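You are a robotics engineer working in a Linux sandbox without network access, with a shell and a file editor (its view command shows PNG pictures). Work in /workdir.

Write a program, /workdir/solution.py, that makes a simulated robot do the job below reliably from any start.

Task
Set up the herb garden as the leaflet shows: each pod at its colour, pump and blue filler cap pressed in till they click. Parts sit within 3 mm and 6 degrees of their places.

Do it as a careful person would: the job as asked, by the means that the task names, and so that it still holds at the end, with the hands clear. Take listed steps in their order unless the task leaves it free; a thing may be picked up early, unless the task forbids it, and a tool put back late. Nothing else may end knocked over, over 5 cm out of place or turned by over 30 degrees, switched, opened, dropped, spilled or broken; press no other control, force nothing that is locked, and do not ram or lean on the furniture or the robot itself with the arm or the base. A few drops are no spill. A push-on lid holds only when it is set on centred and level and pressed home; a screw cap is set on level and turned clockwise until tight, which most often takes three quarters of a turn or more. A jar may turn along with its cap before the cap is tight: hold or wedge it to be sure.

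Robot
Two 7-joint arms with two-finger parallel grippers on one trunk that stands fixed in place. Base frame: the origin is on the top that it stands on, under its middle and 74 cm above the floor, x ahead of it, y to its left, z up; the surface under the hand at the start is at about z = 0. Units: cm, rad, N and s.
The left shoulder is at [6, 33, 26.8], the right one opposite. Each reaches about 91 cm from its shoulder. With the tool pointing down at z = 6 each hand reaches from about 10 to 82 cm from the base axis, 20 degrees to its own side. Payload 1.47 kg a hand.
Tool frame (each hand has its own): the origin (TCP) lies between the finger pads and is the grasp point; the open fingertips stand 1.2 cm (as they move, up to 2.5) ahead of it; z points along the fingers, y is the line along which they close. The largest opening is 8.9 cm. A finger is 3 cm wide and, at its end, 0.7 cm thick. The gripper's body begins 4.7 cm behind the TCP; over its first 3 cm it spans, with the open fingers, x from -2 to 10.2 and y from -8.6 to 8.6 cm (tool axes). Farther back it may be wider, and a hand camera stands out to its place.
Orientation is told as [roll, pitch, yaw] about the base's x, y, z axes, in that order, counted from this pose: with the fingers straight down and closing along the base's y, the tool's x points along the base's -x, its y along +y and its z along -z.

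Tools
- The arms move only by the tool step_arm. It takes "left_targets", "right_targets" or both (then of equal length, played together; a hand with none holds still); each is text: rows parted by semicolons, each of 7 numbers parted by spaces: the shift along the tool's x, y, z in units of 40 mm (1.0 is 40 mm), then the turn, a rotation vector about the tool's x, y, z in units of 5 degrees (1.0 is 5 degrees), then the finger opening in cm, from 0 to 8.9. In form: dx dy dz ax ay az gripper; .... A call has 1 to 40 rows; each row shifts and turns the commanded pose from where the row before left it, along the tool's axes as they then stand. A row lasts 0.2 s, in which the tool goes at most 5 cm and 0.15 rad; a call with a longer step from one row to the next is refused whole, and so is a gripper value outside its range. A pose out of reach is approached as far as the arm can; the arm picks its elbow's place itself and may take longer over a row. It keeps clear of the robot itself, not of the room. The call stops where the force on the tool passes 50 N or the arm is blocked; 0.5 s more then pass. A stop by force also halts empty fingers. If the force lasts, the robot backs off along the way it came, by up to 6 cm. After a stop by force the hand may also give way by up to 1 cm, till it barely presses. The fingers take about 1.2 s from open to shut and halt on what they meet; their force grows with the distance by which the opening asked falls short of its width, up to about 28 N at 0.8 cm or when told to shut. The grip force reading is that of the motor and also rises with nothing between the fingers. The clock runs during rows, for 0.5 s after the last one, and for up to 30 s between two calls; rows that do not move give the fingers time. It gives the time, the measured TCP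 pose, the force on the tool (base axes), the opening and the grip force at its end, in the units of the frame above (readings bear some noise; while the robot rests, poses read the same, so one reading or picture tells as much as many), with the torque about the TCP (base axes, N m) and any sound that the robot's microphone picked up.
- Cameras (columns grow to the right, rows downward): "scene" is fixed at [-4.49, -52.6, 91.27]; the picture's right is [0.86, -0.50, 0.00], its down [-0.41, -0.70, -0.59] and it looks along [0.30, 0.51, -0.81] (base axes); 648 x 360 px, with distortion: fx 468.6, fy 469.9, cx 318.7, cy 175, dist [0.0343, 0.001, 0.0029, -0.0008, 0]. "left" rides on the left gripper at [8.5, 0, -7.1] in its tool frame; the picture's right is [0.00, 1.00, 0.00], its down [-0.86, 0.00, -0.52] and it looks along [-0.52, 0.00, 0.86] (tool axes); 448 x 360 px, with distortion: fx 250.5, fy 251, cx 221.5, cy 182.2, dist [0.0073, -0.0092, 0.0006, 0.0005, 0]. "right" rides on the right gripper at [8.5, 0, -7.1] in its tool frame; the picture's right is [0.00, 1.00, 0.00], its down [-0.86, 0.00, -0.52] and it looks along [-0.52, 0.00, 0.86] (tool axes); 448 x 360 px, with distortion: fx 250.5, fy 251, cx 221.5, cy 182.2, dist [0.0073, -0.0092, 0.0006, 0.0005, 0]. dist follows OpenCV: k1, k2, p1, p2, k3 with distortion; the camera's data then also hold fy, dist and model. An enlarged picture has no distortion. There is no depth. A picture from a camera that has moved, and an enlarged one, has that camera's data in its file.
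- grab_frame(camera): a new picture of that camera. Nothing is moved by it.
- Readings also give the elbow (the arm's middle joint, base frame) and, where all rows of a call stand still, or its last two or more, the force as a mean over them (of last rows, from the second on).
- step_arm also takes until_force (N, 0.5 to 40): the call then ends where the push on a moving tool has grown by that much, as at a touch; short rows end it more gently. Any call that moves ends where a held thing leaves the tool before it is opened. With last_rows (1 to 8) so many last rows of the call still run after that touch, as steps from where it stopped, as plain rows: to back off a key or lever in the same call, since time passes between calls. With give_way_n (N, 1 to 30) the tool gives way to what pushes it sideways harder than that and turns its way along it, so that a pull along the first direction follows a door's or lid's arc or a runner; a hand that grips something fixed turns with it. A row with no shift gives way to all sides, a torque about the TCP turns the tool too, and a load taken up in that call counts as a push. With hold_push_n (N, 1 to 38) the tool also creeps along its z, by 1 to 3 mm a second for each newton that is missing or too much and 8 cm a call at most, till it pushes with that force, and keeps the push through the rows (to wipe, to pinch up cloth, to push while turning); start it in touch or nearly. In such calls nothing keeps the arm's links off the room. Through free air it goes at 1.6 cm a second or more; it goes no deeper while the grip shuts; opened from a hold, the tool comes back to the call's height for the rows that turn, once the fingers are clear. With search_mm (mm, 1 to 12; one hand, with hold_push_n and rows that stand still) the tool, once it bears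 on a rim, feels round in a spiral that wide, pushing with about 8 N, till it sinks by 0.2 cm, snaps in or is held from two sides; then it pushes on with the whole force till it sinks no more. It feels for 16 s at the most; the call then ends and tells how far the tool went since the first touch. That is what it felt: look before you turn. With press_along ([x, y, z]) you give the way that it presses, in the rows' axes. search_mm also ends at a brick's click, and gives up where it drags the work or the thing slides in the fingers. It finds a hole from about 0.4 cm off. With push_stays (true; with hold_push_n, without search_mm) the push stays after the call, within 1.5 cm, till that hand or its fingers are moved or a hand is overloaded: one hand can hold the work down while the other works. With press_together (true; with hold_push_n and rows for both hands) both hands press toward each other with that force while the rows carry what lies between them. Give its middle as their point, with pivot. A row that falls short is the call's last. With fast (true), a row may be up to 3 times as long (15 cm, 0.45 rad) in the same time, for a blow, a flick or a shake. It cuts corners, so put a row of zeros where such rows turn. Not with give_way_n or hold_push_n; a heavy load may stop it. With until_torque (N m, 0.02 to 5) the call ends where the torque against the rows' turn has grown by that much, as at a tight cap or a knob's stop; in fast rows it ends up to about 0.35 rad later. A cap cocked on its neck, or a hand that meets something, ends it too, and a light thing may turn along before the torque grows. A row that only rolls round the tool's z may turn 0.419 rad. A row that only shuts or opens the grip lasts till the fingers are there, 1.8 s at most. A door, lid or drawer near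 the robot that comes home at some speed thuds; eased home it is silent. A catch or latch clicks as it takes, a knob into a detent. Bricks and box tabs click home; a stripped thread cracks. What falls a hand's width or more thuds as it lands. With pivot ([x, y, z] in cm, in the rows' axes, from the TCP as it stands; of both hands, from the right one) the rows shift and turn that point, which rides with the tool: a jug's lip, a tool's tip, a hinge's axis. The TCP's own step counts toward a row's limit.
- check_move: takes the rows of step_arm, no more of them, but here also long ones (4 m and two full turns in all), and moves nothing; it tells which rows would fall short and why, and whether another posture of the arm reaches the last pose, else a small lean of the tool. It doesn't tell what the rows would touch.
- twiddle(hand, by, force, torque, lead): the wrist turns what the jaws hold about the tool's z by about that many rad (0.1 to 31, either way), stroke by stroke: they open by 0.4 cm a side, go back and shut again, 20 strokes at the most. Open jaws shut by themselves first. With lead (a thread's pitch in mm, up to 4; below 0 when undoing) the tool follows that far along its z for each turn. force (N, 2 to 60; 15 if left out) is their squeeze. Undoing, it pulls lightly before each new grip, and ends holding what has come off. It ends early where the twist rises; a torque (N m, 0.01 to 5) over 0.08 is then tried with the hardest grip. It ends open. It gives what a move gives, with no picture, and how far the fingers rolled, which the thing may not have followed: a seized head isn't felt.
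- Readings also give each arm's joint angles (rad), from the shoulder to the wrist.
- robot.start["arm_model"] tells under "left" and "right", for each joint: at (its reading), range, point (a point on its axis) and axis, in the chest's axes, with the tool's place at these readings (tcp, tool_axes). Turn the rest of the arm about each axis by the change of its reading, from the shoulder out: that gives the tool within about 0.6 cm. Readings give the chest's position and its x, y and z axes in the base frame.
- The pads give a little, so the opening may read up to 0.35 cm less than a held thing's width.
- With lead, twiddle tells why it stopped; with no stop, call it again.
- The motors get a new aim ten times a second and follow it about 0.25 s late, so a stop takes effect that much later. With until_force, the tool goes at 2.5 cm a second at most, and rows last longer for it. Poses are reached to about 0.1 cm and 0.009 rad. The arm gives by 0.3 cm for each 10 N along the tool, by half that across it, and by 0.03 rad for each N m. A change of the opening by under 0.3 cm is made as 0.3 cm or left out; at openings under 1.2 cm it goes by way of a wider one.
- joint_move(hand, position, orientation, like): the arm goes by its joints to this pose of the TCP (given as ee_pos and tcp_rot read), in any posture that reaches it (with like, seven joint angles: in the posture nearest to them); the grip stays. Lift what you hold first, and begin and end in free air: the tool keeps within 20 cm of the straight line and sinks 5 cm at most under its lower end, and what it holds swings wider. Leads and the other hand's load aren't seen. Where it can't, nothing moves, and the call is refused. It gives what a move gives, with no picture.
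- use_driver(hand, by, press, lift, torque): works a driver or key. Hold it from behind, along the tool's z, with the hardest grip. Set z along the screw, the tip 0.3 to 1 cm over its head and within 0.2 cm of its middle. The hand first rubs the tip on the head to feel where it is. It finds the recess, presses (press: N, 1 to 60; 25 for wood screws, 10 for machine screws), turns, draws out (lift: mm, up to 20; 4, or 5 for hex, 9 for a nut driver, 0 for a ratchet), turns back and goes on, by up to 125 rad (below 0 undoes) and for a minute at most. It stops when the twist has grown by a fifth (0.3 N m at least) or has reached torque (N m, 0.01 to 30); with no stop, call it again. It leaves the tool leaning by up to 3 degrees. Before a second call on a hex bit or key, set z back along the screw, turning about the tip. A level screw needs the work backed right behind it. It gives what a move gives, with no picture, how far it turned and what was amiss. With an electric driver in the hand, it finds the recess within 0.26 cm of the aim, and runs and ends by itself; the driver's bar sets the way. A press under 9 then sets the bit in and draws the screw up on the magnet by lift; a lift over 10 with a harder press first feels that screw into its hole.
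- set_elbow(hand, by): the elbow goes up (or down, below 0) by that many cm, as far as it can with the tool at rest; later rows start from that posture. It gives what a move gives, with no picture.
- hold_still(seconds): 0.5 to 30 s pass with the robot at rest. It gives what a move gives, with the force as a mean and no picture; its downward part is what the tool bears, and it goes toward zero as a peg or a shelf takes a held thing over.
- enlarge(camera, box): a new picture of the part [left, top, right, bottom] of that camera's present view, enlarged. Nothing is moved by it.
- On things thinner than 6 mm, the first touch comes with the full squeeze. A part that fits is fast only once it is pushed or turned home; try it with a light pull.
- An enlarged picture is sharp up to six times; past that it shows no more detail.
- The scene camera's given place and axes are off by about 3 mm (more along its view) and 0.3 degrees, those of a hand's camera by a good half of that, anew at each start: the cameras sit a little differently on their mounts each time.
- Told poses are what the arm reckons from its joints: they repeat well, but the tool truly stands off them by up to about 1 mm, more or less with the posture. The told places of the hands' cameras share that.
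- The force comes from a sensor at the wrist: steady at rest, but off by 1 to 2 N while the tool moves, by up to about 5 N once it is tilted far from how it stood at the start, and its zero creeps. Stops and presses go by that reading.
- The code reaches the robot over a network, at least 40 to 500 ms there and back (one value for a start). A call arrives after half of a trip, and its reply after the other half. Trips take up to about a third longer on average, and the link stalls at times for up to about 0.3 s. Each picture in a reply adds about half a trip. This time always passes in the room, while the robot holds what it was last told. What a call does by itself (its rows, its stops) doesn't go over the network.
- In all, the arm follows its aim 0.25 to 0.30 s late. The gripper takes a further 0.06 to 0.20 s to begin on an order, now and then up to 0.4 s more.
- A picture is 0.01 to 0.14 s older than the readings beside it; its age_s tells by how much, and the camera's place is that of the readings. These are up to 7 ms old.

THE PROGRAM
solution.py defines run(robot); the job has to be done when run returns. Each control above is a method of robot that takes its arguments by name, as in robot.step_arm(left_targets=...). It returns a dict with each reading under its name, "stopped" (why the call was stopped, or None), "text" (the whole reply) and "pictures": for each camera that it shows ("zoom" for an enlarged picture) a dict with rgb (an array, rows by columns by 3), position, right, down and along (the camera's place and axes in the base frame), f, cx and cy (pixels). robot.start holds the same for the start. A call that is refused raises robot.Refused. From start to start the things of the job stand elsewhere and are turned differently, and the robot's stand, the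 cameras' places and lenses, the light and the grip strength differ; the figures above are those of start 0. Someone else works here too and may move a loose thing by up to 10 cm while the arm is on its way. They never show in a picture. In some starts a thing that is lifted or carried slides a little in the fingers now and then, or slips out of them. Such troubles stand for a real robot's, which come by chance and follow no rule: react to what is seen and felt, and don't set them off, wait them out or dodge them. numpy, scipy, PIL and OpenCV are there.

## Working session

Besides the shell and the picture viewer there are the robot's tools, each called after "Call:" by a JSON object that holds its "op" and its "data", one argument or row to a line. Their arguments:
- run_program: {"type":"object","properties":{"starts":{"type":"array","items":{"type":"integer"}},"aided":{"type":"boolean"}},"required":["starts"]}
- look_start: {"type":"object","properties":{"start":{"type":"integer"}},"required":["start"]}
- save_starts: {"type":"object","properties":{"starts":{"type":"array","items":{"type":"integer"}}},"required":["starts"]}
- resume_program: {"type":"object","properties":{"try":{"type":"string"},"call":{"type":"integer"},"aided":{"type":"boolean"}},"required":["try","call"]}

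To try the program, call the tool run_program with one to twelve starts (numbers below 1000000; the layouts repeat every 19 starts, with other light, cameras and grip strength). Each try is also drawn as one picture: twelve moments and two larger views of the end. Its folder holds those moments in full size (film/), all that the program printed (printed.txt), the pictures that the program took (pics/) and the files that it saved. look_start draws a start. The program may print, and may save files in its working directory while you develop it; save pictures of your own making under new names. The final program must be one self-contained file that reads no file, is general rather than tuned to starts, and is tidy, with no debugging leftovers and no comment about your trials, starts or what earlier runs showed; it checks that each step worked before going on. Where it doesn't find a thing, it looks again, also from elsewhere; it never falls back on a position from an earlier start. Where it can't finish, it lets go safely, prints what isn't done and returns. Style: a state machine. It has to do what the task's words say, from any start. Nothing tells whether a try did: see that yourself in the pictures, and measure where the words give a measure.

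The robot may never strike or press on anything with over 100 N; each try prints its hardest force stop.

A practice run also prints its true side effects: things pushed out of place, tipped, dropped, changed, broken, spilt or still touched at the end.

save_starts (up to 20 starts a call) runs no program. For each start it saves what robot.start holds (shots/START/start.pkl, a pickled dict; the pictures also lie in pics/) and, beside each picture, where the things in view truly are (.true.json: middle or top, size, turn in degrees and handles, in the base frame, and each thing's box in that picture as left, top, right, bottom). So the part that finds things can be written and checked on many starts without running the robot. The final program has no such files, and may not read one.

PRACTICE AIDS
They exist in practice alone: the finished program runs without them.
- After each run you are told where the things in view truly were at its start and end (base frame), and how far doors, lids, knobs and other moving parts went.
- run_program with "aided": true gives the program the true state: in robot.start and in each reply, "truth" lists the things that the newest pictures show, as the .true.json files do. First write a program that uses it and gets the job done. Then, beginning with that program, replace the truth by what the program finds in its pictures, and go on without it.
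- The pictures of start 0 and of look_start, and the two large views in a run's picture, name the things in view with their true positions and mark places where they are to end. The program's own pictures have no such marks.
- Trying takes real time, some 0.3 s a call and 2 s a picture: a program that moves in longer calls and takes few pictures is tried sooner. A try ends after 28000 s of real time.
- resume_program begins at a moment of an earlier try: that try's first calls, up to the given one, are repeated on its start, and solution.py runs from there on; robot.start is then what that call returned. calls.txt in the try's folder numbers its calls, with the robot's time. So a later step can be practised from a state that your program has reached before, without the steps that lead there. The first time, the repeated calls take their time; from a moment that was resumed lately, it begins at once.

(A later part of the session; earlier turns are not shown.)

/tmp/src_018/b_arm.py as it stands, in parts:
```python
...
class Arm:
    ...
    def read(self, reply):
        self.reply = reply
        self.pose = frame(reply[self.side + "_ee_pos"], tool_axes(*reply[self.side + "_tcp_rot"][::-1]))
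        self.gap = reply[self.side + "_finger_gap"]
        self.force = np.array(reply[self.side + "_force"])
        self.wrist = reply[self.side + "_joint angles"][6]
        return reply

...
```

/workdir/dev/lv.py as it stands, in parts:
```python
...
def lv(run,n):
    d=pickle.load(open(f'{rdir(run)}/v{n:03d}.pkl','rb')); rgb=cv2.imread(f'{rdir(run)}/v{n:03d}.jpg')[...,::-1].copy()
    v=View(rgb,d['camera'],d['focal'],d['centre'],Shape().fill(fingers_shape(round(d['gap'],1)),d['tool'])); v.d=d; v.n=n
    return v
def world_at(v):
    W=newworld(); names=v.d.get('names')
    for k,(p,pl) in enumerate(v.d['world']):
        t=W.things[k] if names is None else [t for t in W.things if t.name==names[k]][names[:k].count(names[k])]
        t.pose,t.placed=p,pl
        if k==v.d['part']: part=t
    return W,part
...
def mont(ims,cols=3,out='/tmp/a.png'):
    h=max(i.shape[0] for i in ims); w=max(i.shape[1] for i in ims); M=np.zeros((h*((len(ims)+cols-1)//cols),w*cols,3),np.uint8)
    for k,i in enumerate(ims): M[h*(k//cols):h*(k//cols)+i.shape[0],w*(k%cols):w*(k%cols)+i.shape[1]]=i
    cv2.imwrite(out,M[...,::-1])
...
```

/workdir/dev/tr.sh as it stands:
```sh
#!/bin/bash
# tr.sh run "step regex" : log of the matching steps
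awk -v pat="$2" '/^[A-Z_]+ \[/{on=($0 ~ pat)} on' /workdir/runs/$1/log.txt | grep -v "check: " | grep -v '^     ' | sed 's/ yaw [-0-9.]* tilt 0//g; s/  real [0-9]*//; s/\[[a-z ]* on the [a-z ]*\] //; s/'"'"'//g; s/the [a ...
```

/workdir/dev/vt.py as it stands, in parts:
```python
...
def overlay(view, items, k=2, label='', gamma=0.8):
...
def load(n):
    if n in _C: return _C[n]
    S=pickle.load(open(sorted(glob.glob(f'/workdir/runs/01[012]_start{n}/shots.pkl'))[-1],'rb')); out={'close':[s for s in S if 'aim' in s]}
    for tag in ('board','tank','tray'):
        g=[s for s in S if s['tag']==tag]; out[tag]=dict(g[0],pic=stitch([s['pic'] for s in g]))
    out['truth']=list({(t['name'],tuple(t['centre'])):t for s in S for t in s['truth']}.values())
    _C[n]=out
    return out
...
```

Call:
{"op": "run_program", "data": {
  "starts": [2,23,26,30],
  "aided": true
}}

```text
start 2: the program ran to its end; ended at 828 s after 493 calls; force stops 0; side effects: none; picture: runs/018_start2/film.png
truly, at the start (base frame, cm): herb garden tank middle [27.5, 6.2, 3.6], turned -172.0 degrees; garden deck middle [46.9, 34.6, 2.7], turned -20.0 degrees; green basil pod middle [35.9, -16.7, 3.1], turned -93.0 degrees; seeded peat cone middle [28.4, -16.2, 3.1], turned -93.0 degrees; sprouting dome middle [18.6, -15.2, 2.3], turned -113.0 degrees; purple thyme pod middle [35.6, -22.3, 3.1], turned -93.0 degrees; seeded peat cone middle [30.7, -20.5, 3.1], turned 18.0 degrees; sprouting dome middle [34.9, -40.2, 2.3], turned -81.0 degrees; yellow chives pod middle [35.3, -27.8, 3.1], turned -93.0 degrees; seeded peat cone middle [25.5, -28.2, 3.1], turned -36.0 degrees; sprouting dome middle [14.7, -39.9, 1.9], turned -41.0 degrees; red chilli pod middle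 [35.0, -33.4, 3.1], turned -93.0 degrees; seeded peat cone middle [27.5, -33.0, 3.1], turned -93.0 degrees; sprouting dome middle [20.5, -26.5, 2.3], turned -20.0 degrees; lamp post middle [30.3, 23.5, 8.0], turned -97.0 degrees; grow lamp hood middle [26.6, 32.0, 3.0], turned -97.0 degrees
truly, at the end (base frame, cm): herb garden tank middle [27.5, 6.2, 3.6], turned -172.0 degrees; garden deck middle [27.3, 7.4, 8.2], turned -172.0 degrees; green basil pod middle [35.7, 10.2, 7.0], turned -89.0 degrees; seeded peat cone middle [24.3, 8.6, 7.6], turned -88.0 degrees; sprouting dome middle [18.6, 7.7, 10.0], turned -151.0 degrees; purple thyme pod middle [30.0, 9.4, 7.0], turned -175.0 degrees; seeded peat cone middle [18.6, 7.7, 7.6], turned 23.0 degrees; sprouting dome middle [35.8, 10.2, 10.0], turned -31.0 degrees; yellow chives pod middle [24.3, 8.5, 7.0], turned 170.0 degrees; seeded peat cone middle [35.8, 10.2, 7.6], turned -33.0 degrees; sprouting dome middle [30.0, 9.4, 10.0], turned 1.0 degrees; red chilli pod middle [18.6, 7.7, 7.0], turned -114.0 degrees; seeded peat cone middle [30.0, 9.4, 7.6], turned -78.0 degrees; sprouting dome middle [24.3, 8.5, 10.0], turned -88.0 degrees; lamp post middle [28.2, 1.4, 12.0], turned -172.0 degrees; grow lamp hood middle [27.5, 6.0, 18.0], turned -172.0 degrees
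The herb garden is set up.

start 23: the program ran to its end; ended at 803 s after 491 calls; force stops 0; side effects: none; picture: runs/018_start23/film.png
truly, at the start (base frame, cm): herb garden tank middle [34.6, 1.6, 3.6], turned -91.0 degrees; garden deck middle [38.0, 31.3, 2.8], turned -91.0 degrees; green basil pod middle [37.5, -16.3, 3.1], turned -88.0 degrees; seeded peat cone middle [31.1, -19.2, 3.1], turned 30.0 degrees; sprouting dome middle [17.6, -14.1, 1.9], turned 176.0 degrees; purple thyme pod middle [37.6, -21.9, 3.1], turned -88.0 degrees; seeded peat cone middle [28.4, -23.8, 3.1], turned -170.0 degrees; sprouting dome middle [17.3, -24.7, 1.9], turned 75.0 degrees; yellow chives pod middle [37.8, -27.5, 3.1], turned -88.0 degrees; seeded peat cone middle [30.3, -27.8, 3.1], turned -88.0 degrees; sprouting dome middle [31.8, -38.6, 2.3], turned 176.0 degrees; red chilli pod middle [38.0, -33.1, 3.1], turned -88.0 degrees; seeded peat cone middle [30.5, -33.3, 3.1], turned -88.0 degrees; sprouting dome middle [19.6, -40.7, 2.0], turned 29.0 degrees; lamp post middle [27.4, 23.5, 8.0], turned -91.0 degrees; grow lamp hood middle [22.9, 31.6, 3.0], turned -91.0 degrees
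truly, at the end (base frame, cm): herb garden tank middle [34.7, 1.6, 3.6], turned -91.0 degrees; garden deck middle [33.5, 1.6, 8.2], turned -91.0 degrees; green basil pod middle [32.1, 10.3, 7.0], turned -89.0 degrees; seeded peat cone middle [32.0, -1.3, 7.6], turned 7.0 degrees; sprouting dome middle [31.9, -1.3, 10.0], turned 77.0 degrees; purple thyme pod middle [32.0, 4.6, 7.0], turned -57.0 degrees; seeded peat cone middle [32.0, 10.4, 7.6], turned -170.0 degrees; sprouting dome middle [31.9, -6.9, 10.0], turned 104.0 degrees; yellow chives pod middle [32.0, -1.2, 7.0], turned 46.0 degrees; seeded peat cone middle [31.9, -7.0, 7.6], turned -95.0 degrees; sprouting dome middle [32.1, 10.3, 10.0], turned 156.0 degrees; red chilli pod middle [31.8, -6.9, 7.0], turned -75.0 degrees; seeded peat cone middle [32.1, 4.7, 7.6], turned -88.0 degrees; sprouting dome middle [32.0, 4.5, 10.0], turned 1.0 degrees; lamp post middle [39.5, 1.5, 12.0], turned -91.0 degrees; grow lamp hood middle [34.9, 1.5, 18.0], turned -91.0 degrees
pump on the tank: it is not where it was
The herb garden is set up.

start 26: the program ran to its end; ended at 949 s after 552 calls; force stops 0; side effects: none; picture: runs/018_start26/film.png
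truly, at the start (base frame, cm): herb garden tank middle [37.8, -5.2, 3.6], turned 82.0 degrees; garden deck middle [46.7, 24.2, 2.8], turned -95.0 degrees; green basil pod middle [40.2, -24.4, 3.1], turned -95.0 degrees; seeded peat cone middle [34.5, -25.8, 3.1], turned -144.0 degrees; sprouting dome middle [24.8, -18.6, 1.9], turned 161.0 degrees; purple thyme pod middle [39.7, -30.0, 3.1], turned -95.0 degrees; seeded peat cone middle [32.3, -29.4, 3.1], turned -95.0 degrees; sprouting dome middle [24.8, -28.8, 2.3], turned -95.0 degrees; yellow chives pod middle [39.3, -35.6, 3.1], turned -95.0 degrees; seeded peat cone middle [31.8, -35.0, 3.1], turned -95.0 degrees; sprouting dome middle [25.7, -37.6, 2.3], turned -162.0 degrees; red chilli pod middle [38.8, -41.2, 3.1], turned -95.0 degrees; seeded peat cone middle [31.3, -40.6, 3.1], turned -95.0 degrees; sprouting dome middle [35.4, -46.4, 2.3], turned 89.0 degrees; lamp post middle [35.6, 17.2, 8.0], turned -95.0 degrees; grow lamp hood middle [31.7, 25.5, 3.0], turned -95.0 degrees
truly, at the end (base frame, cm): herb garden tank middle [37.5, -4.9, 3.6], turned 82.0 degrees; garden deck middle [38.7, -5.1, 8.2], turned 82.0 degrees; green basil pod middle [39.1, -13.9, 7.0], turned -88.0 degrees; seeded peat cone middle [39.9, -8.1, 7.6], turned -112.0 degrees; sprouting dome middle [39.1, -13.8, 10.0], turned -147.0 degrees; purple thyme pod middle [39.9, -8.2, 7.0], turned -57.0 degrees; sprouting dome middle [39.9, -8.2, 10.0], turned -130.0 degrees; yellow chives pod middle [40.7, -2.4, 7.0], turned -119.0 degrees; seeded peat cone middle [41.5, 3.3, 7.6], turned -85.0 degrees; sprouting dome middle [40.6, -2.4, 10.0], turned -58.0 degrees; red chilli pod middle [41.5, 3.4, 7.0], turned -89.0 degrees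; seeded peat cone middle [39.0, -13.9, 7.6], turned -103.0 degrees; sprouting dome middle [41.4, 3.4, 10.0], turned 91.0 degrees; lamp post middle [32.7, -4.3, 12.0], turned -98.0 degrees; grow lamp hood middle [37.3, -5.0, 18.0], turned 82.0 degrees; blue filler cap middle [37.2, 3.9, 8.1], turned -175.0 degrees
dome on the yellow pod: the dome slipped out of the fingers
The herb garden is set up.

start 30: the program ran to its end; ended at 463 s after 291 calls; force stops 0; side effects: none; picture: runs/018_start30/film.png
truly, at the start (base frame, cm): herb garden tank middle [30.0, -8.5, 3.6], turned -176.0 degrees; garden deck middle [48.9, 33.4, 2.5], turned 30.0 degrees; green basil pod middle [40.9, -21.9, 3.1], turned -89.0 degrees; seeded peat cone middle [33.4, -22.0, 3.1], turned -89.0 degrees; sprouting dome middle [27.3, -20.8, 2.3], turned 57.0 degrees; purple thyme pod middle [41.0, -27.5, 3.1], turned -89.0 degrees; seeded peat cone middle [33.5, -27.6, 3.1], turned -89.0 degrees; sprouting dome middle [26.0, -27.7, 2.3], turned -89.0 degrees; yellow chives pod middle [41.1, -33.1, 3.1], turned -89.0 degrees; seeded peat cone middle [28.3, -33.7, 3.1], turned -45.0 degrees; sprouting dome middle [41.8, -47.0, 2.0], turned -17.0 degrees; red chilli pod middle [41.2, -38.7, 3.1], turned -89.0 degrees; seeded peat cone middle [33.7, -38.8, 3.1], turned -89.0 degrees; sprouting dome middle [21.8, -47.2, 1.9], turned -174.0 degrees; grow lamp hood middle [27.4, 25.6, 3.0], turned -91.0 degrees; garden pump middle [27.6, 40.1, 2.0], turned -162.0 degrees
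truly, at the end (base frame, cm): herb garden tank middle [30.0, -8.5, 3.6], turned -176.0 degrees; garden deck middle [48.9, 33.4, 2.5], turned 30.0 degrees; green basil pod middle [40.9, -21.9, 3.1], turned -89.0 degrees; purple thyme pod middle [41.0, -27.5, 3.1], turned -89.0 degrees; seeded peat cone middle [33.5, -27.6, 3.1], turned -89.0 degrees; sprouting dome middle [26.0, -27.7, 2.3], turned -89.0 degrees; yellow chives pod middle [41.1, -33.1, 3.1], turned -89.0 degrees; seeded peat cone middle [28.3, -33.7, 3.1], turned -45.0 degrees; sprouting dome middle [41.8, -47.0, 2.0], turned -17.0 degrees; red chilli pod middle [41.2, -38.7, 3.1], turned -89.0 degrees; seeded peat cone middle [33.7, -38.8, 3.1], turned -89.0 degrees; sprouting dome middle [21.8, -47.2, 1.9], turned -174.0 degrees; grow lamp hood middle [27.4, 25.6, 3.0], turned -91.0 degrees; garden pump middle [36.3, 6.0, 2.6], turned 95.0 degrees; blue filler cap middle [35.8, -48.8, 1.4], turned 2.0 degrees; garden lamp board middle [34.5, 25.6, 1.4], turned -91.0 degrees
pump on the tank: it is not where it was
pump on the tank: it is not where it was
pump on the tank: it is not where it was
pump on the tank: it is not where it was
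pump on the tank: the left hand cannot bring its camera there
pump on the tank: the left hand cannot bring its camera there
pump on the tank: the left hand cannot bring its camera there
pump on the tank: the left hand cannot bring its camera there
pump on the tank: the left hand cannot bring its camera there
pump on the tank: the left hand cannot bring its camera there
pump on the tank: the left hand cannot bring its camera there
pump on the tank: the left hand did not get through (out of reach)
Not done: pump on the tank; deck on the tank; green pod on the deck; purple pod on the deck; yellow pod on the deck; red pod on the deck; cone on the green pod; cone on the purple pod; cone on the yellow pod; cone on the red pod; dome on the green pod; dome on the purple pod; dome on the yellow pod; dome on the red pod; cap on the deck; post on the tank; hood on the post
```

```bash
cd /workdir/dev; ./tr.sh 018_start30 "." | head -150
```

```text
SURVEY right call 0
 mount [-0.05 -0.05 0.04] [ 0.08 -0. 0. ]
 mount [-0.15 0.08 0.24] [-0.06 -0.01 0. ]
 search v3 tank 0.43
 search v3 leaflet 1.22
 search v3 deck 0.65
 search v3 hood 0.52
 search v3 lamp board 1.05
 search v3 green pod 0.42
 search v3 purple pod 0.45
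 search v3 yellow pod 0.48
 search v3 red pod 0.54
 search v3 pod board 1.02
 search v3 cap 0.20
 search v3 pump 0.39
 search v3 post 0.48
 search v3 cone 0.76
 search v3 cone 0.47
 search v3 cone 0.45
 search v3 cone 0.36
 search v3 dome 0.41
 search v3 dome 0.58
 search v3 dome 0.59
 search v3 dome 0.36
 search v4 cap 0.00
 search v5 cap 0.00
 search v6 cap 0.70
 search v6 cone 0.56
 cpu 35
INSPECT right call 41
 search v7 pump 0.34
 part [ 55.47 -21.38 0.22] y83.8 t0.0 TRUE d[ 27.87 -61.48 0.82] yaw -162.0 tilt 106
APPROACH right call 44
 confirm v8 pump False merit 0.08 [ 0.17 0.05 -0.27] [-0. -0. -7.7] TRUE d[ 28.04 -61.43 0.54] yaw -162.0 tilt 106
 !! TROUBLE Trouble it is not where it was
RECOVER right call 47
SURVEY right call 48
 search v9 pump 0.26
 search v12 pump 0.40
 cpu 12
INSPECT right call 74
 search v13 pump 0.38
 search v14 pump 0.31
 part [ 55.12 -17.16 2.36] y-87.5 t93.2 TRUE d[ 27.68 -59.85 0.21] yaw -162.0 tilt 106
APPROACH right call 80
 confirm v15 pump False merit 0.10 [-0.03 0.02 -0.02] [2.8 0.2 0.8] TRUE d[ 27.69 -59.81 0.06] yaw -162.0 tilt 106
 !! TROUBLE Trouble it is not where it was
RECOVER right call 83
SURVEY right call 84
 search v16 pump 0.26
 search v19 pump 0.39
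 cpu 10
INSPECT right call 110
 search v20 pump 0.36
 search v21 pump 0.31
 part [ 55.21 -16.97 2.28] y-87.5 t91.2 TRUE d[ 27.78 -59.67 0.23] yaw -162.0 tilt 106
APPROACH right call 116
 confirm v22 pump False merit 0.10 [ 0.02 0.31 -0.2 ] [ 0.9 0.3 -1.2] TRUE d[ 27.75 -59.36 -0.01] yaw -162.0 tilt 106
 !! TROUBLE Trouble it is not where it was
RECOVER right call 119
SURVEY right call 120
 search v23 pump 0.20
 search v26 pump 0.44
 cpu 9
INSPECT right call 146
 search v27 pump 0.35
 search v28 pump 0.20
 !! TROUBLE Trouble it is not where it was
RECOVER right call 152
SURVEY right call 152
 search v29 pump 0.24
 search v32 pump 0.33
 cpu 10
INSPECT left call 177
 search v33 pump 0.71
 search v34 pump 0.52
 part [28.38 38.07 2.79] y-154.9 t109.6 TRUE d[-0.05 0.28 -0.08] yaw -162.0 tilt 106
APPROACH left call 184
 confirm v35 pump True merit 0.39 [0.02 0.01 0.11] [-0.5 0.1 0.1] TRUE d[-0.04 0.28 0.01] yaw -162.0 tilt 106
 part [28.39 38.08 2.9 ] y-154.5 t110.0 TRUE d[-0.04 0.28 0.01] yaw -162.0 tilt 106
 grip to_seat False pitch 45 lean 65 twist -2.29 open 5.6 [-0.35 -0. 1.85]
PICK left call 187
 gap 4.0 F before [-0.4 0.5 -0.6] after [-0.3 0.6 -0.9]
SET_ASIDE left call 193
 in hand v36 True merit 0.34 [0.23 0.04 0.19] [0.1 0.6 0.5]
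 #197 t422 {until_force: 5.0} [34.42 5.9 4.06] F[-0.1 0.6 0.7] gap 4.0 STOP | touch {}
 let go: errors [16.31 -0.65 1.57] F [-0.1 0.6 0.7]
INSPECT left call 199
 !! TROUBLE Trouble the left hand cannot bring its camera there
RECOVER left call 211
 #212 t430 {} [28.43 5.37 9.75] F[-0.2 0.5 -0.2] gap 8.88 | {left hand out of reach, approached as far as the arm can: row 2 (row 2: joint 1 at its end (1 is at the shoul
INSPECT left call 212
 !! TROUBLE Trouble the left hand cannot bring its camera there
RECOVER left call 224
 #225 t436 {} [28.42 5.37 9.87] F[-0.2 0.6 -0.4] gap 8.88 | {left hand out of reach, approached as far as the arm can: row 1 (row 1: joint 1 at its end (1 is at the shoul
INSPECT left call 225
 !! TROUBLE Trouble the left hand cannot bring its camera there
RECOVER left call 237
 #238 t441 {} [28.41 5.34 9.87] F[ 0. 0.7 -0.3] gap 8.88 | {left hand out of reach, approached as far as the arm can: row 1 (row 1: joint 1 at its end (1 is at the should
INSPECT left call 238
 !! TROUBLE Trouble the left hand cannot bring its camera there
RECOVER left call 250
 #251 t446 {} [28.34 5.22 9.97] F[-0.3 0.3 0. ] gap 8.88 | {left hand out of reach, approached as far as the arm can: row 1 (row 1: joint 1 at its end (1 is at the should
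INSPECT left call 251
 !! TROUBLE Trouble the left hand cannot bring its camera there
RECOVER left call 263
 #264 t451 {} [28.34 5.23 9.95] F[-0.2 0.4 -0.3] gap 8.88 | {left hand out of reach, approached as far as the arm can: row 1 (row 1: joint 1 at its end (1 is at the shoul
INSPECT left call 264
 !! TROUBLE Trouble the left hand cannot bring its camera there
RECOVER left call 276
 #277 t456 {} [28.34 5.11 9.94] F[-0.2 0.5 -0.1] gap 8.88 | {left hand out of reach, approached as far as the arm can: row 1 (row 1: joint 1 at its end (1 is at the shoul
INSPECT left call 277
 !! TROUBLE Trouble the left hand cannot bring its camera there
RECOVER left call 289
 #290 t462 {} [28.36 5.11 10.04] F[0. 0.6 0. ] gap 8.88 | {left hand out of reach, approached as far as the arm can: row 1 (row 1: joint 1 at its end (1 is at the shoulde
FINISH left call 290
 #291 t463 {} [28.44 5.07 10.17] F[-0.3 0.5 0.1] gap 8.88 | {left hand out of reach, approached as far as the arm can: row 1 (row 1: joint 1 at its end (1 is at the shoul
 !! TROUBLE Trouble the left hand did not get through (out of reach)
END real 682 calls 291
```

View /workdir/runs/018_start30/film.png

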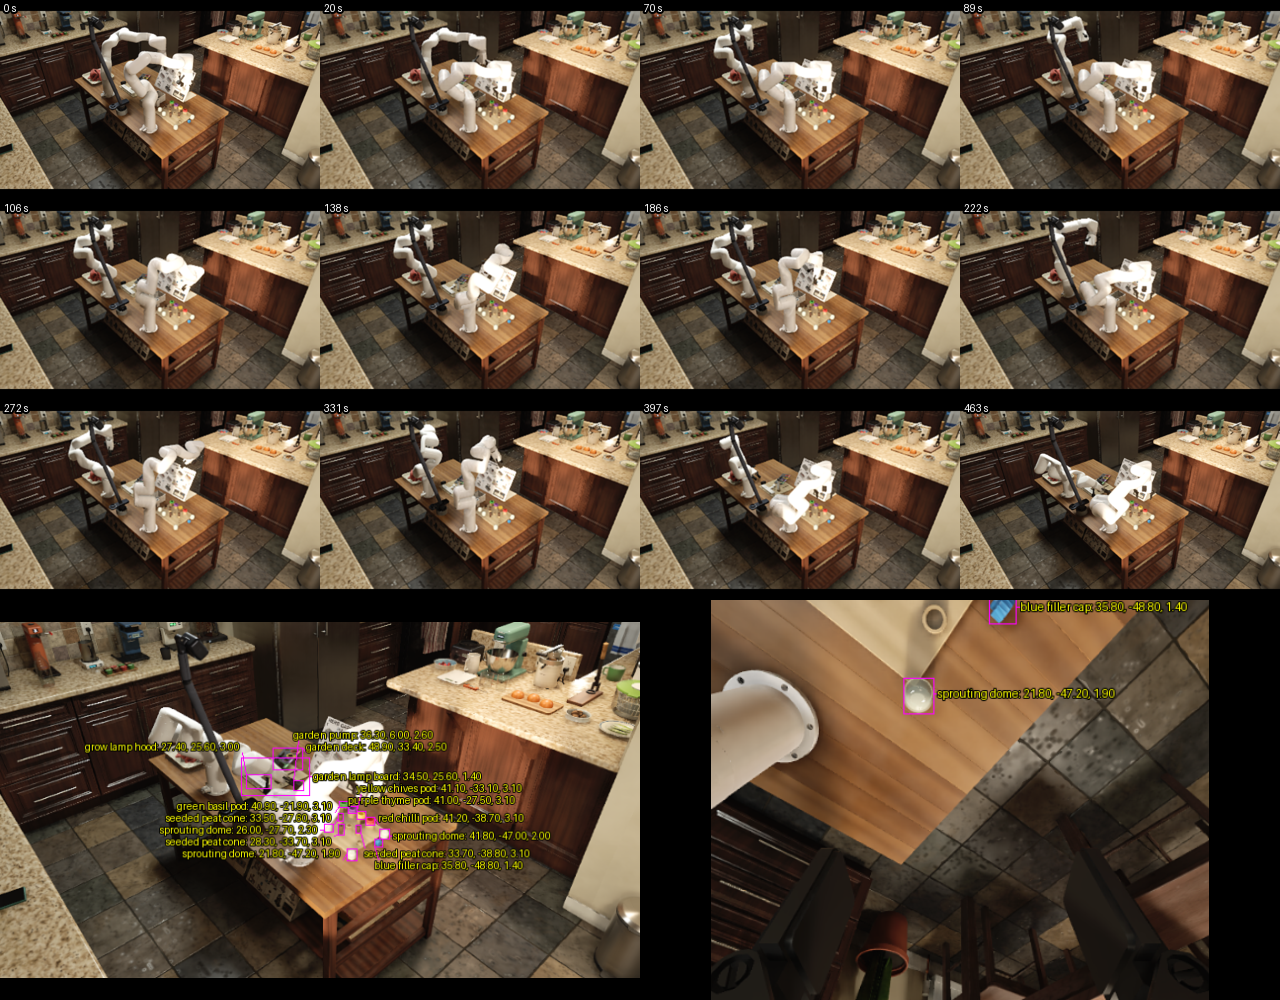

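```bash
cd /workdir/runs/018_start30; ls | head -20; ls | wc -l; grep -n "^     " log.txt | head -24; sed -n '186,215p' calls.txt | cut -c1-200; grep -n "#19[0-9] check\|#20[0-9] check" log.txt | cut -c1-200; ls pics | tail -5; cat /tmp/t3.py
```

```text
calls.txt
film
film.png
job_109.pkl
job_120.pkl
job_145.pkl
job_152.pkl
job_177.pkl
job_199.pkl
job_212.pkl
job_225.pkl
job_238.pkl
job_251.pkl
job_264.pkl
job_277.pkl
job_290.pkl
job_41.pkl
job_48.pkl
job_73.pkl
job_84.pkl
96
30:     tank [29.88 -7.3   0.  ] y-175.7 t0.1
31:     leaflet [51.41  2.37  0.  ] y2.1 t0.0
32:     deck [48.63 33.37  1.77] y30.1 t4.0
33:     hood [31.63 25.58  1.65] y-90.3 t0.6
34:     lamp board [34.39 25.51  0.  ] y-90.5 t0.1
35:     green pod [ 40.76 -21.71   1.07] y1.2 t1.7
36:     purple pod [ 40.7  -27.44   1.08] y1.6 t5.6
37:     yellow pod [ 40.81 -33.14   1.36] y-0.2 t5.6
38:     red pod [ 41.44 -39.06   0.05] y2.6 t4.2
39:     pod board [ 33.52 -32.41   0.  ] y-88.5 t0.0
40:     cap [ 35.73 -47.57   2.02] y5.5 t92.9
41:     pump [ 56.08 -21.36   0.01] y91.4 t0.4
42:     post [31.95 17.02  1.07] y-92.5 t2.8
43:     cone [ 33.75 -38.55  -0.03] y-0.7 t6.2
44:     cone [ 28.19 -33.59   1.54] y-0.9 t2.5
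45:     cone [ 33.28 -21.5    1.16] y6.3 t4.8
46:     cone [ 33.37 -27.9    0.26] y1.5 t8.5
47:     dome [ 27.2  -20.55   1.04] y5.8 t4.7
48:     dome [ 42.07 -46.63   0.7 ] y-10.5 t7.2
49:     dome [ 22.08 -47.     0.53] y3.7 t4.8
50:     dome [ 26.   -28.08  -0.05] y165.8 t11.6
62:     tank [29.88 -7.3   0.  ] y-175.7 t0.1
63:     leaflet [51.41  2.37  0.  ] y2.1 t0.0
64:     deck [48.63 33.37  1.77] y30.1 t4.0
186 397.3 s step_arm
187 397.6 s enlarge
188 399.1 s step_arm
189 402.9 s step_arm
190 404.0 s step_arm
191 405.0 s step_arm
192 406.9 s step_arm
193 408.6 s step_arm
194 409.2 s check_move
195 417.1 s step_arm
196 417.4 s enlarge
197 421.5 s step_arm
198 422.9 s step_arm
199 425.0 s step_arm
200 425.4 s check_move
201 425.7 s check_move
202 426.0 s check_move
203 426.4 s check_move
204 426.7 s check_move
205 427.1 s check_move
206 427.4 s check_move
207 427.8 s check_move
208 428.2 s check_move
209 428.6 s check_move
210 428.9 s check_move
211 429.3 s check_move
212 430.5 s step_arm
213 431.0 s check_move
214 431.3 s check_move
215 431.6 s check_move
194:   #200 check: left hand would fall short: row 1 (row 1: joint 1 at its end (1 is at the shoulder); short by 9.1 cm and 0.0 rad; another posture 
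195:   #201 check: left hand would fall short: row 1 (row 1: joint 1 at its end (1 is at the shoulder); short by 9.1 cm and 0.0 rad; another posture 
196:   #202 check: left hand would fall short: row 1 (row 1: joint 1 at its end (1 is at the shoulder); short by 9.1 cm and 0.0 rad; another posture 
197:   #203 check: left hand would fall short: row 1 (row 1: joint 1 at its end (1 is at the shoulder); short by 9.1 cm and 0.0 rad; another posture 
198:   #204 check: left hand would fall short: row 1 (row 1: joint 1 at its end (1 is at the shoulder); short by 9.1 cm and 0.0 rad; another posture 
199:   #205 check: left hand would fall short: row 1, 5, 8 (row 1: joint 1 at its end (1 is at the shoulder); short by 9.1 cm and 0.0 rad; another po
200:   #206 check: left hand would fall short: row 1 (row 1: joint 1 at its end (1 is at the shoulder); short by 9.1 cm and 0.0 rad; another posture 
201:   #207 check: left hand would fall short: row 1 (row 1: joint 1 at its end (1 is at the shoulder); short by 9.1 cm and 0.0 rad; another posture 
202:   #208 check: left hand would fall short: row 1 (row 1: joint 1 at its end (1 is at the shoulder); short by 9.1 cm and 0.0 rad; another posture 
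203:   #209 check: left hand would fall short: row 1, 5 (row 1: joint 1 at its end (1 is at the shoulder); short by 9.1 cm and 0.0 rad; another postu
214_zoom.png
218_zoom.json
218_zoom.png
227_zoom.json
227_zoom.png
exec(open('/workdir/dev/lv.py').read())
ims=[]
for run,ns in eval(sys.argv[1]):
  for n in ns:
    v=lv(run,n); W,p=world_at(v); W.block([v],p)
    ims.append(overlay(v,[(p.shape,p.pose)] if len(sys.argv)<3 else [],400/v.size[0],run[-2:]+' '+str(n)+' '+p.name))
mont(ims,4)
```

```bash
cd /workdir/dev; OMP_NUM_THREADS=1 python /tmp/t3.py "[('018_start30',(7,8,13,14,27,35))]"; python - <<'E'
import pickle
d=pickle.load(open('/workdir/shots/0/start.pkl','rb'))
print(d['arm_model']); print(d.keys())
E
```

```text
{'left': {'at': [0.80163, -0.25918, -0.13474, 1.95878, -0.03526, 1.4399, -2.46528], 'range': [[-3.05433, 3.05433], [-2.02458, 2.05949], [-3.05433, 3.05433], [-0.05236, 3.15905], [-3.05433, 3.05433], [-1.65806, 3.10669], [-3.05433, 3.05433]], 'point': [[6.0, 33.0, 0.0], [6.0, 33.0, 0.0], [0.78, 38.4, 28.32], [4.78, 35.27, 29.66], [32.23, 13.61, 32.86], [32.23, 13.61, 32.86], [38.16, 8.86, 23.16]], 'axis': [[0.0, 0.0, -1.0], [0.7185, 0.6955, 0.0], [0.1783, -0.1842, -0.9666], [0.6217, 0.7825, -0.0344], [-0.7734, 0.6203, 0.1306], [0.6257, 0.7801, 0.0005], [-0.0002, -0.0004, 1.0]], 'slides': [False, False, False, False, False, False, False], 'tcp': [38.16, 8.86, 8.18], 'tool_axes': [[-1.0, -0.0003, -0.0002], [-0.0003, 1.0, 0.0004], [0.0002, 0.0004, -1.0]]}, 'right': {'at': [1.48213, -0.74176, -0.92101, 2.10504, -0.56776, 1.54741, -2.41396], 'range': [[-3.05433, 3.05433], [-2.02458, 2.05949], [-3.05433, 3.05433], [-0.05236, 3.15905], [-3.05433, 3.05433], [-1.65806, 3.10669], [-3.05433, 3.05433]], 'point': [[6.0, -33.0, 0.0], [6.0, -33.0, 0.0], [4.25, -52.72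, 21.61], [8.62, -50.75, 23.75], [37.09, -31.01, 29.47], [37.09, -31.01, 29.47], [42.76, -25.96, 19.77]], 'axis': [[0.0, 0.0, 1.0], [-0.9961, 0.0885, 0.0], [-0.0598, -0.6729, 0.7373], [-0.5508, 0.6383, 0.5379], [0.747, 0.6644, -0.0236], [-0.6646, 0.7472, 0.0003], [-0.0003, 0.0001, -1.0]], 'slides': [False, False, False, False, False, False, False], 'tcp': [42.76, -25.96, 4.79], 'tool_axes': [[-1.0, 0.0007, 0.0003], [0.0007, 1.0, 0.0001], [-0.0003, 0.0001, -1.0]]}}
dict_keys(['stopped', 'text', 'clock', 'left_ee_pos', 'left_tcp_rot', 'left_force', 'left_ft_torque', 'left_finger_gap', 'left_gripper_force', 'left_joint angles', 'left_elbow', 'right_ee_pos', 'right_tcp_rot', 'right_force', 'right_ft_torque', 'right_finger_gap', 'right_gripper_force', 'right_joint angles', 'right_elbow', 'chest position', 'chest axes', 'pictures', 'arm_model'])
```

View /tmp/a.png

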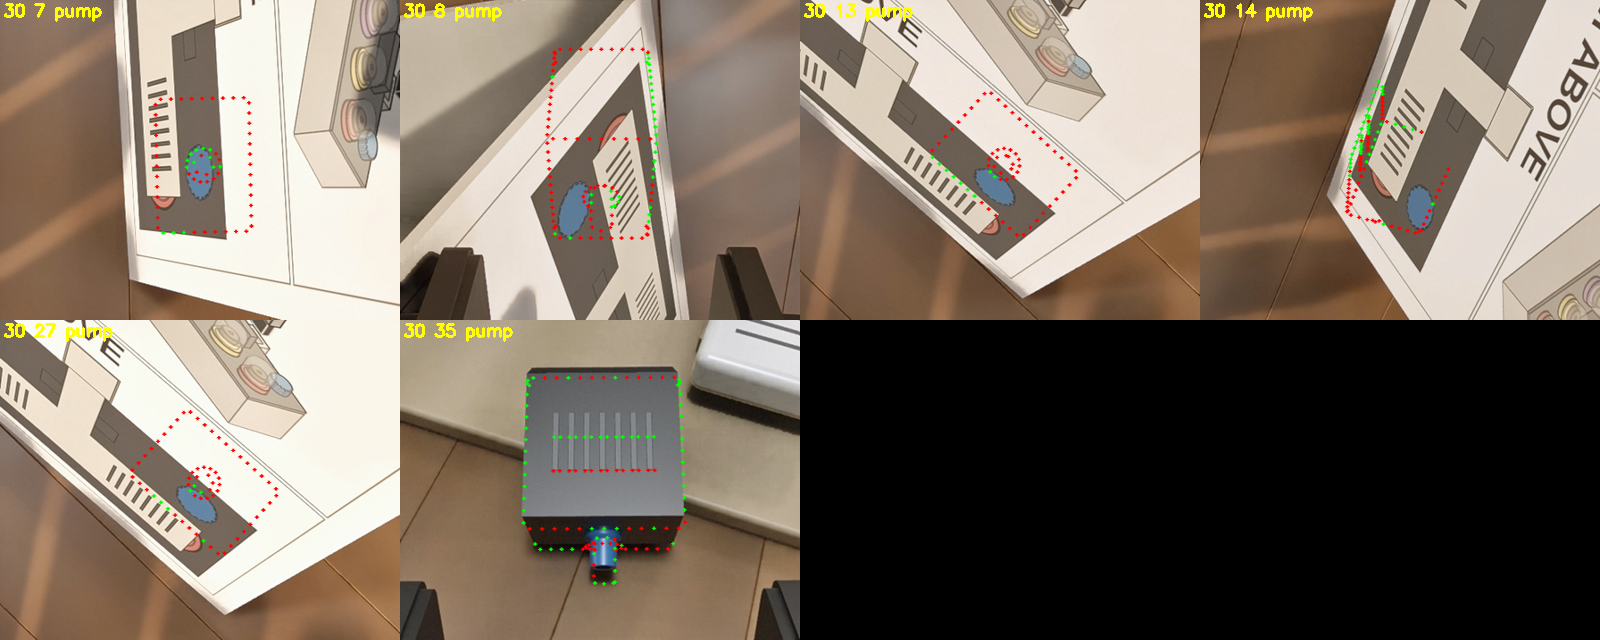

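```bash
cd /workdir/runs/018_start30; ls film; cat /workdir/dev/z_reach.py | head -40
```

```text
00_0s.png
01_20s.png
02_70s.png
03_89s.png
04_106s.png
05_138s.png
06_186s.png
07_222s.png
08_272s.png
09_331s.png
10_397s.png
11_463s.png


import pickle
def run(robot):
    job = Job(robot); rng = np.random.default_rng(int(abs(robot.start['left_ee_pos'][0]) * 1000)); out = []
    side = 'left' if robot.start['left_ee_pos'][0] > 38.1 and robot.start['left_ee_pos'][0] < 38.3 else 'right'
    job.hands['right' if side == 'left' else 'left'].park()
    h = job.hands[side]; h.travel(frame(h.base + [33, 0, 25], tool_axes(np.pi)))
    job.world.leaflet.pose = frame([300, 0, 0])
    for k in range(1500):
        r, b, z = rng.uniform(12, 68), rng.uniform(-1.5, 1.0) * h.outward, rng.choice([3.5, 3.5, 3.5, 11, 21])
        lean, d, yaw = rng.uniform(0, 1.2) if z < 5 else rng.uniform(0, 0.5), rng.uniform(-np.pi, np.pi), rng.uniform(-np.pi, np.pi)
        pose = frame(h.base + [r * np.cos(b), r * np.sin(b), z], turn(lean * np.array([np.cos(d), np.sin(d), 0])) @ tool_axes(yaw))
        way = [*h.route(h.pose, drawn_back(pose), h.skin(), Shape()), drawn_back(pose), pose]
        try: text = robot.check_move(**{side + '_targets': ';'.join(h.rows(way, 200, 3))})['text']
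        except robot.Refused as e: text = 'REFUSED ' + str(e)
        out.append((pose, len(way), text, h.twist(pose)))
    pickle.dump((side, h.base, out), open('reach.pkl', 'wb'))
```

```bash
cd /workdir/dev; cat > /tmp/l1.py <<'E'
exec(open('/workdir/dev/lv.py').read())
ims=[]
for run in sys.argv[1:]:
    V=[lv(run,n) for n in (1,2,3)]; W,_=world_at(lv(run,7))
    for v in V: ims.append(overlay(v,[(W.leaflet.shape,W.leaflet.pose)],0.6,run))
mont(ims,3)
E
python /tmp/l1.py 018_start30 018_start23; cat /tmp/f2.py; cat vt.py | head -40
```

```text
exec(open('/workdir/dev/vt.py').read())
import sys
for n in eval(sys.argv[1]):
    D=cal(n); V=[mkview(D[t]) for t in('board','tank','tray')]; W=World([np.array([6,33.]),np.array([6,-33.])]); t0=time.time(); out=[]; res={}
    for k,t in enumerate(W.things):
        m,p=W.search(t,V)
        if p is None: out.append(t.name+' NONE'); continue
        t.pose=p
        key={'leaflet':'zz','lamp board':'zz','pod board':'zz'}.get(t.name,t.name.split()[0])
        tr=[x for x in D['truth'] if key in x['name']]; e=''
        if tr:
            err=min(np.linalg.norm((t.centre()-x['centre'])[:2]) for x in tr)
            if err>0.7: e='!%.1f'%err
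        if t.name=='pump' and t.centre()[1]<30 or t.name=='cap' and t.centre()[1]>-20: e='!%s'%t.centre()
        if e or m<.33: out.append('%s %.2f%s%s'%(t.name[:5],m,' t%.0f'%np.degrees(tilt_of(t.pose)) if tilt_of(t.pose)>.1 else '',e))
    print(n,'%.0fs'%(time.time()-t0),' | '.join(out),flush=True)
    pickle.dump([t.pose for t in W.things],open(f'/tmp/W{n}.pkl','wb'))
import pickle, time, glob
for _f in ('a_geom','b_arm','c_shapes','d_vision','e_things'): exec(open(f'/workdir/dev/src/{_f}.py').read())
_s=open('/workdir/dev/tools.py').read().split('\n',2)[2]; exec(_s)
def mkview(s, off=(0,0,0), block=True):
    p=s['pic']; C=frame(p['position']+s['tool'][:3,:3]@np.array(off),np.array([p['right'],p['down'],p['along']]).T)
    b=Shape()
    if block: b.fill(fingers_shape(round(s['gap'],1)),s['tool'])
    return View(p['rgb'],C,p['f'],(p['cx']-.5,p['cy']-.5),b)
def overlay(view, items, k=2, label='', gamma=0.8):
    im=cv2.resize((255*(view.rgb/255.)**gamma).astype(np.uint8),None,fx=k,fy=k,interpolation=cv2.INTER_CUBIC)
    for shape,pose in items:
        pts,_,off,w=edge_offsets(shape,pose,view,0.06)
        if not len(pts): continue
        for (u,v),ww in zip((view.project(pts)[0]+0.5)*k-0.5,w):
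            cv2.circle(im,(int(round(u*16)),int(round(v*16))),20,(0,255,0) if ww>0.4 else (255,0,0),-1,cv2.LINE_AA,4)
    cv2.putText(im,label,(3,16),0,0.55,(255,255,0),2)
    return im
def desc(T):
    y,l=split(T[:3,:3]); return '%s yaw %.1f tilt %.1f'%(T[:3,3].round(2),np.degrees(y),np.degrees(tilt_of(T)))
def stitch(pics, f=500., size=(896,720)):
    c=np.array([443.5,364.9]); out=np.zeros((size[1],size[0],3),np.float32)
    for p in pics:
        k=f/p['f']; M=np.array([[k,0,c[0]-.5-k*(p['cx']-.5)],[0,k,c[1]-.5-k*(p['cy']-.5)]]); t=np.zeros_like(out)
        cv2.warpAffine(p['rgb'].astype(np.float32)+1,M,size,t,cv2.INTER_CUBIC,cv2.BORDER_TRANSPARENT)
        both=(t[...,0]>0)&(out[...,0]>0)
        if both.any(): t*=out[both].sum(0)/t[both].sum(0)
        out=np.where(t>0,t,out)
    return dict(pics[0],rgb=np.clip(out,0,255).astype(np.uint8),f=f,cx=c[0],cy=c[1])
_C={}
def load(n):
    if n in _C: return _C[n]
    S=pickle.load(open(sorted(glob.glob(f'/workdir/runs/01[012]_start{n}/shots.pkl'))[-1],'rb')); out={'close':[s for s in S if 'aim' in s]}
    for tag in ('board','tank','tray'):
        g=[s for s in S if s['tag']==tag]; out[tag]=dict(g[0],pic=stitch([s['pic'] for s in g]))
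    out['truth']=list({(t['name'],tuple(t['centre'])):t for s in S for t in s['truth']}.values())
    _C[n]=out
    return out
FL=np.array([[[1.066,-.009,1.075],[-.934,-.009,1.075]],[[-1.335,-.007,.62],[-1.335,-.007,-2.38]],[[1.538,.3,1.144],[1.538,.6,1.144]],[[1.534,.8,.91],[1.534,.8,.21]],[[1.635,.81,-.98],[1.635,.81,-2.28]]])
def corr_of(s):
    v=mkview(s,block=False); sh=Shape(0.1)
```

View /tmp/a.png

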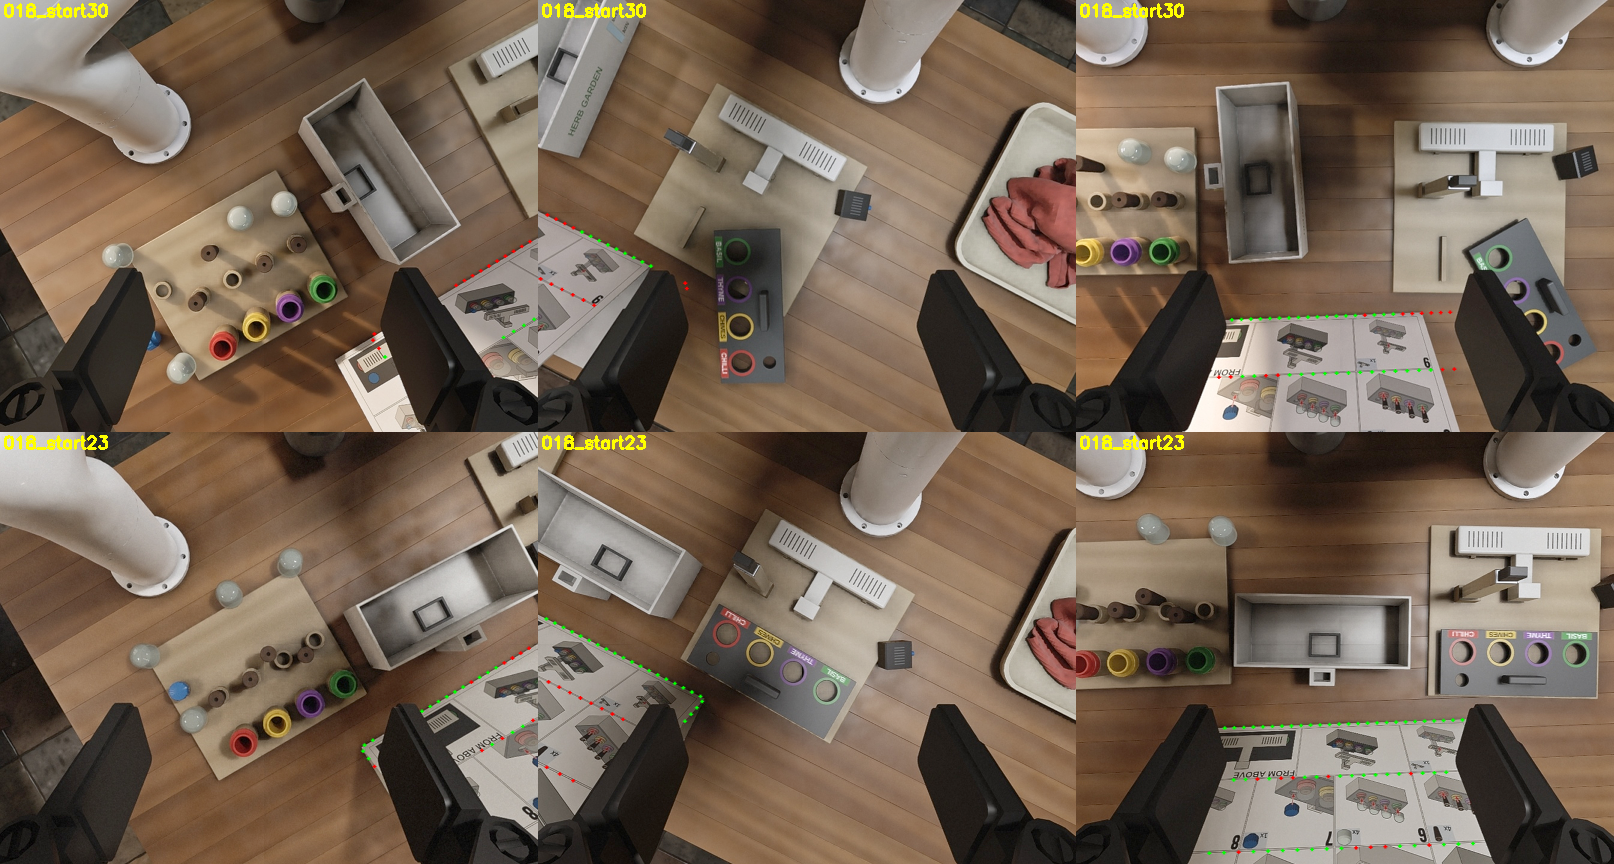

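```bash
cd /workdir/runs/018_start30/film; python - <<'E'
import cv2,numpy as np
a=[cv2.imread(f) for f in ('09_331s.png','10_397s.png','11_463s.png')]; print(a[0].shape)
h,w=a[0].shape[:2]
cv2.imwrite('/tmp/a.png',np.hstack([cv2.resize(i[int(h*.05):int(h*.8),int(w*.15):int(w*.7)],None,fx=530/(w*.55),fy=530/(w*.55),interpolation=cv2.INTER_CUBIC) for i in a]))
E
cd ..; grep -n "check:" log.txt | head -20 | cut -c1-180
```

```text
(400, 640, 3)
194:   #200 check: left hand would fall short: row 1 (row 1: joint 1 at its end (1 is at the shoulder); short by 9.1 cm and 0.0 rad; another posture 
195:   #201 check: left hand would fall short: row 1 (row 1: joint 1 at its end (1 is at the shoulder); short by 9.1 cm and 0.0 rad; another posture 
196:   #202 check: left hand would fall short: row 1 (row 1: joint 1 at its end (1 is at the shoulder); short by 9.1 cm and 0.0 rad; another posture 
197:   #203 check: left hand would fall short: row 1 (row 1: joint 1 at its end (1 is at the shoulder); short by 9.1 cm and 0.0 rad; another posture 
198:   #204 check: left hand would fall short: row 1 (row 1: joint 1 at its end (1 is at the shoulder); short by 9.1 cm and 0.0 rad; another posture 
199:   #205 check: left hand would fall short: row 1, 5, 8 (row 1: joint 1 at its end (1 is at the shoulder); short by 9.1 cm and 0.0 rad; another po
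200:   #206 check: left hand would fall short: row 1 (row 1: joint 1 at its end (1 is at the shoulder); short by 9.1 cm and 0.0 rad; another posture 
201:   #207 check: left hand would fall short: row 1 (row 1: joint 1 at its end (1 is at the shoulder); short by 9.1 cm and 0.0 rad; another posture 
202:   #208 check: left hand would fall short: row 1 (row 1: joint 1 at its end (1 is at the shoulder); short by 9.1 cm and 0.0 rad; another posture 
203:   #209 check: left hand would fall short: row 1, 5 (row 1: joint 1 at its end (1 is at the shoulder); short by 9.1 cm and 0.0 rad; another postu
204:   #210 check: left hand would fall short: row 1 (row 1: joint 1 at its end (1 is at the shoulder); short by 9.1 cm and 0.0 rad; another posture 
205:   #211 check: left hand would fall short: row 1 (row 1: joint 1 at its end (1 is at the shoulder); short by 9.1 cm and 0.0 rad; another posture 
210:   #213 check: left hand would fall short: row 1, 2 (row 1: joint 1 at its end (1 is at the shoulder); short by 10.7 cm and 0.0 rad; another post
211:   #214 check: left hand would fall short: row 1, 2 (row 1: joint 1 at its end (1 is at the shoulder); short by 10.7 cm and 0.0 rad; another post
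212:   #215 check: left hand would fall short: row 1, 2 (row 1: joint 1 at its end (1 is at the shoulder); short by 10.7 cm and 0.0 rad; another post
213:   #216 check: left hand would fall short: row 1, 2 (row 1: joint 1 at its end (1 is at the shoulder); short by 10.7 cm and 0.0 rad; another post
214:   #217 check: left hand would fall short: row 1, 2, 3 (row 1: joint 1 at its end (1 is at the shoulder); short by 10.7 cm and 0.0 rad; another p
215:   #218 check: left hand would fall short: row 1, 2, 3, 5, 8 (row 1: joint 1 at its end (1 is at the shoulder); short by 10.7 cm and 0.0 rad; ano
216:   #219 check: left hand would fall short: row 1, 2, 3, 6 (row 1: joint 1 at its end (1 is at the shoulder); short by 10.7 cm and 0.0 rad; anothe
217:   #220 check: left hand would fall short: row 1, 2, 3 (row 1: joint 1 at its end (1 is at the shoulder); short by 10.7 cm and 0.0 rad; another p
```

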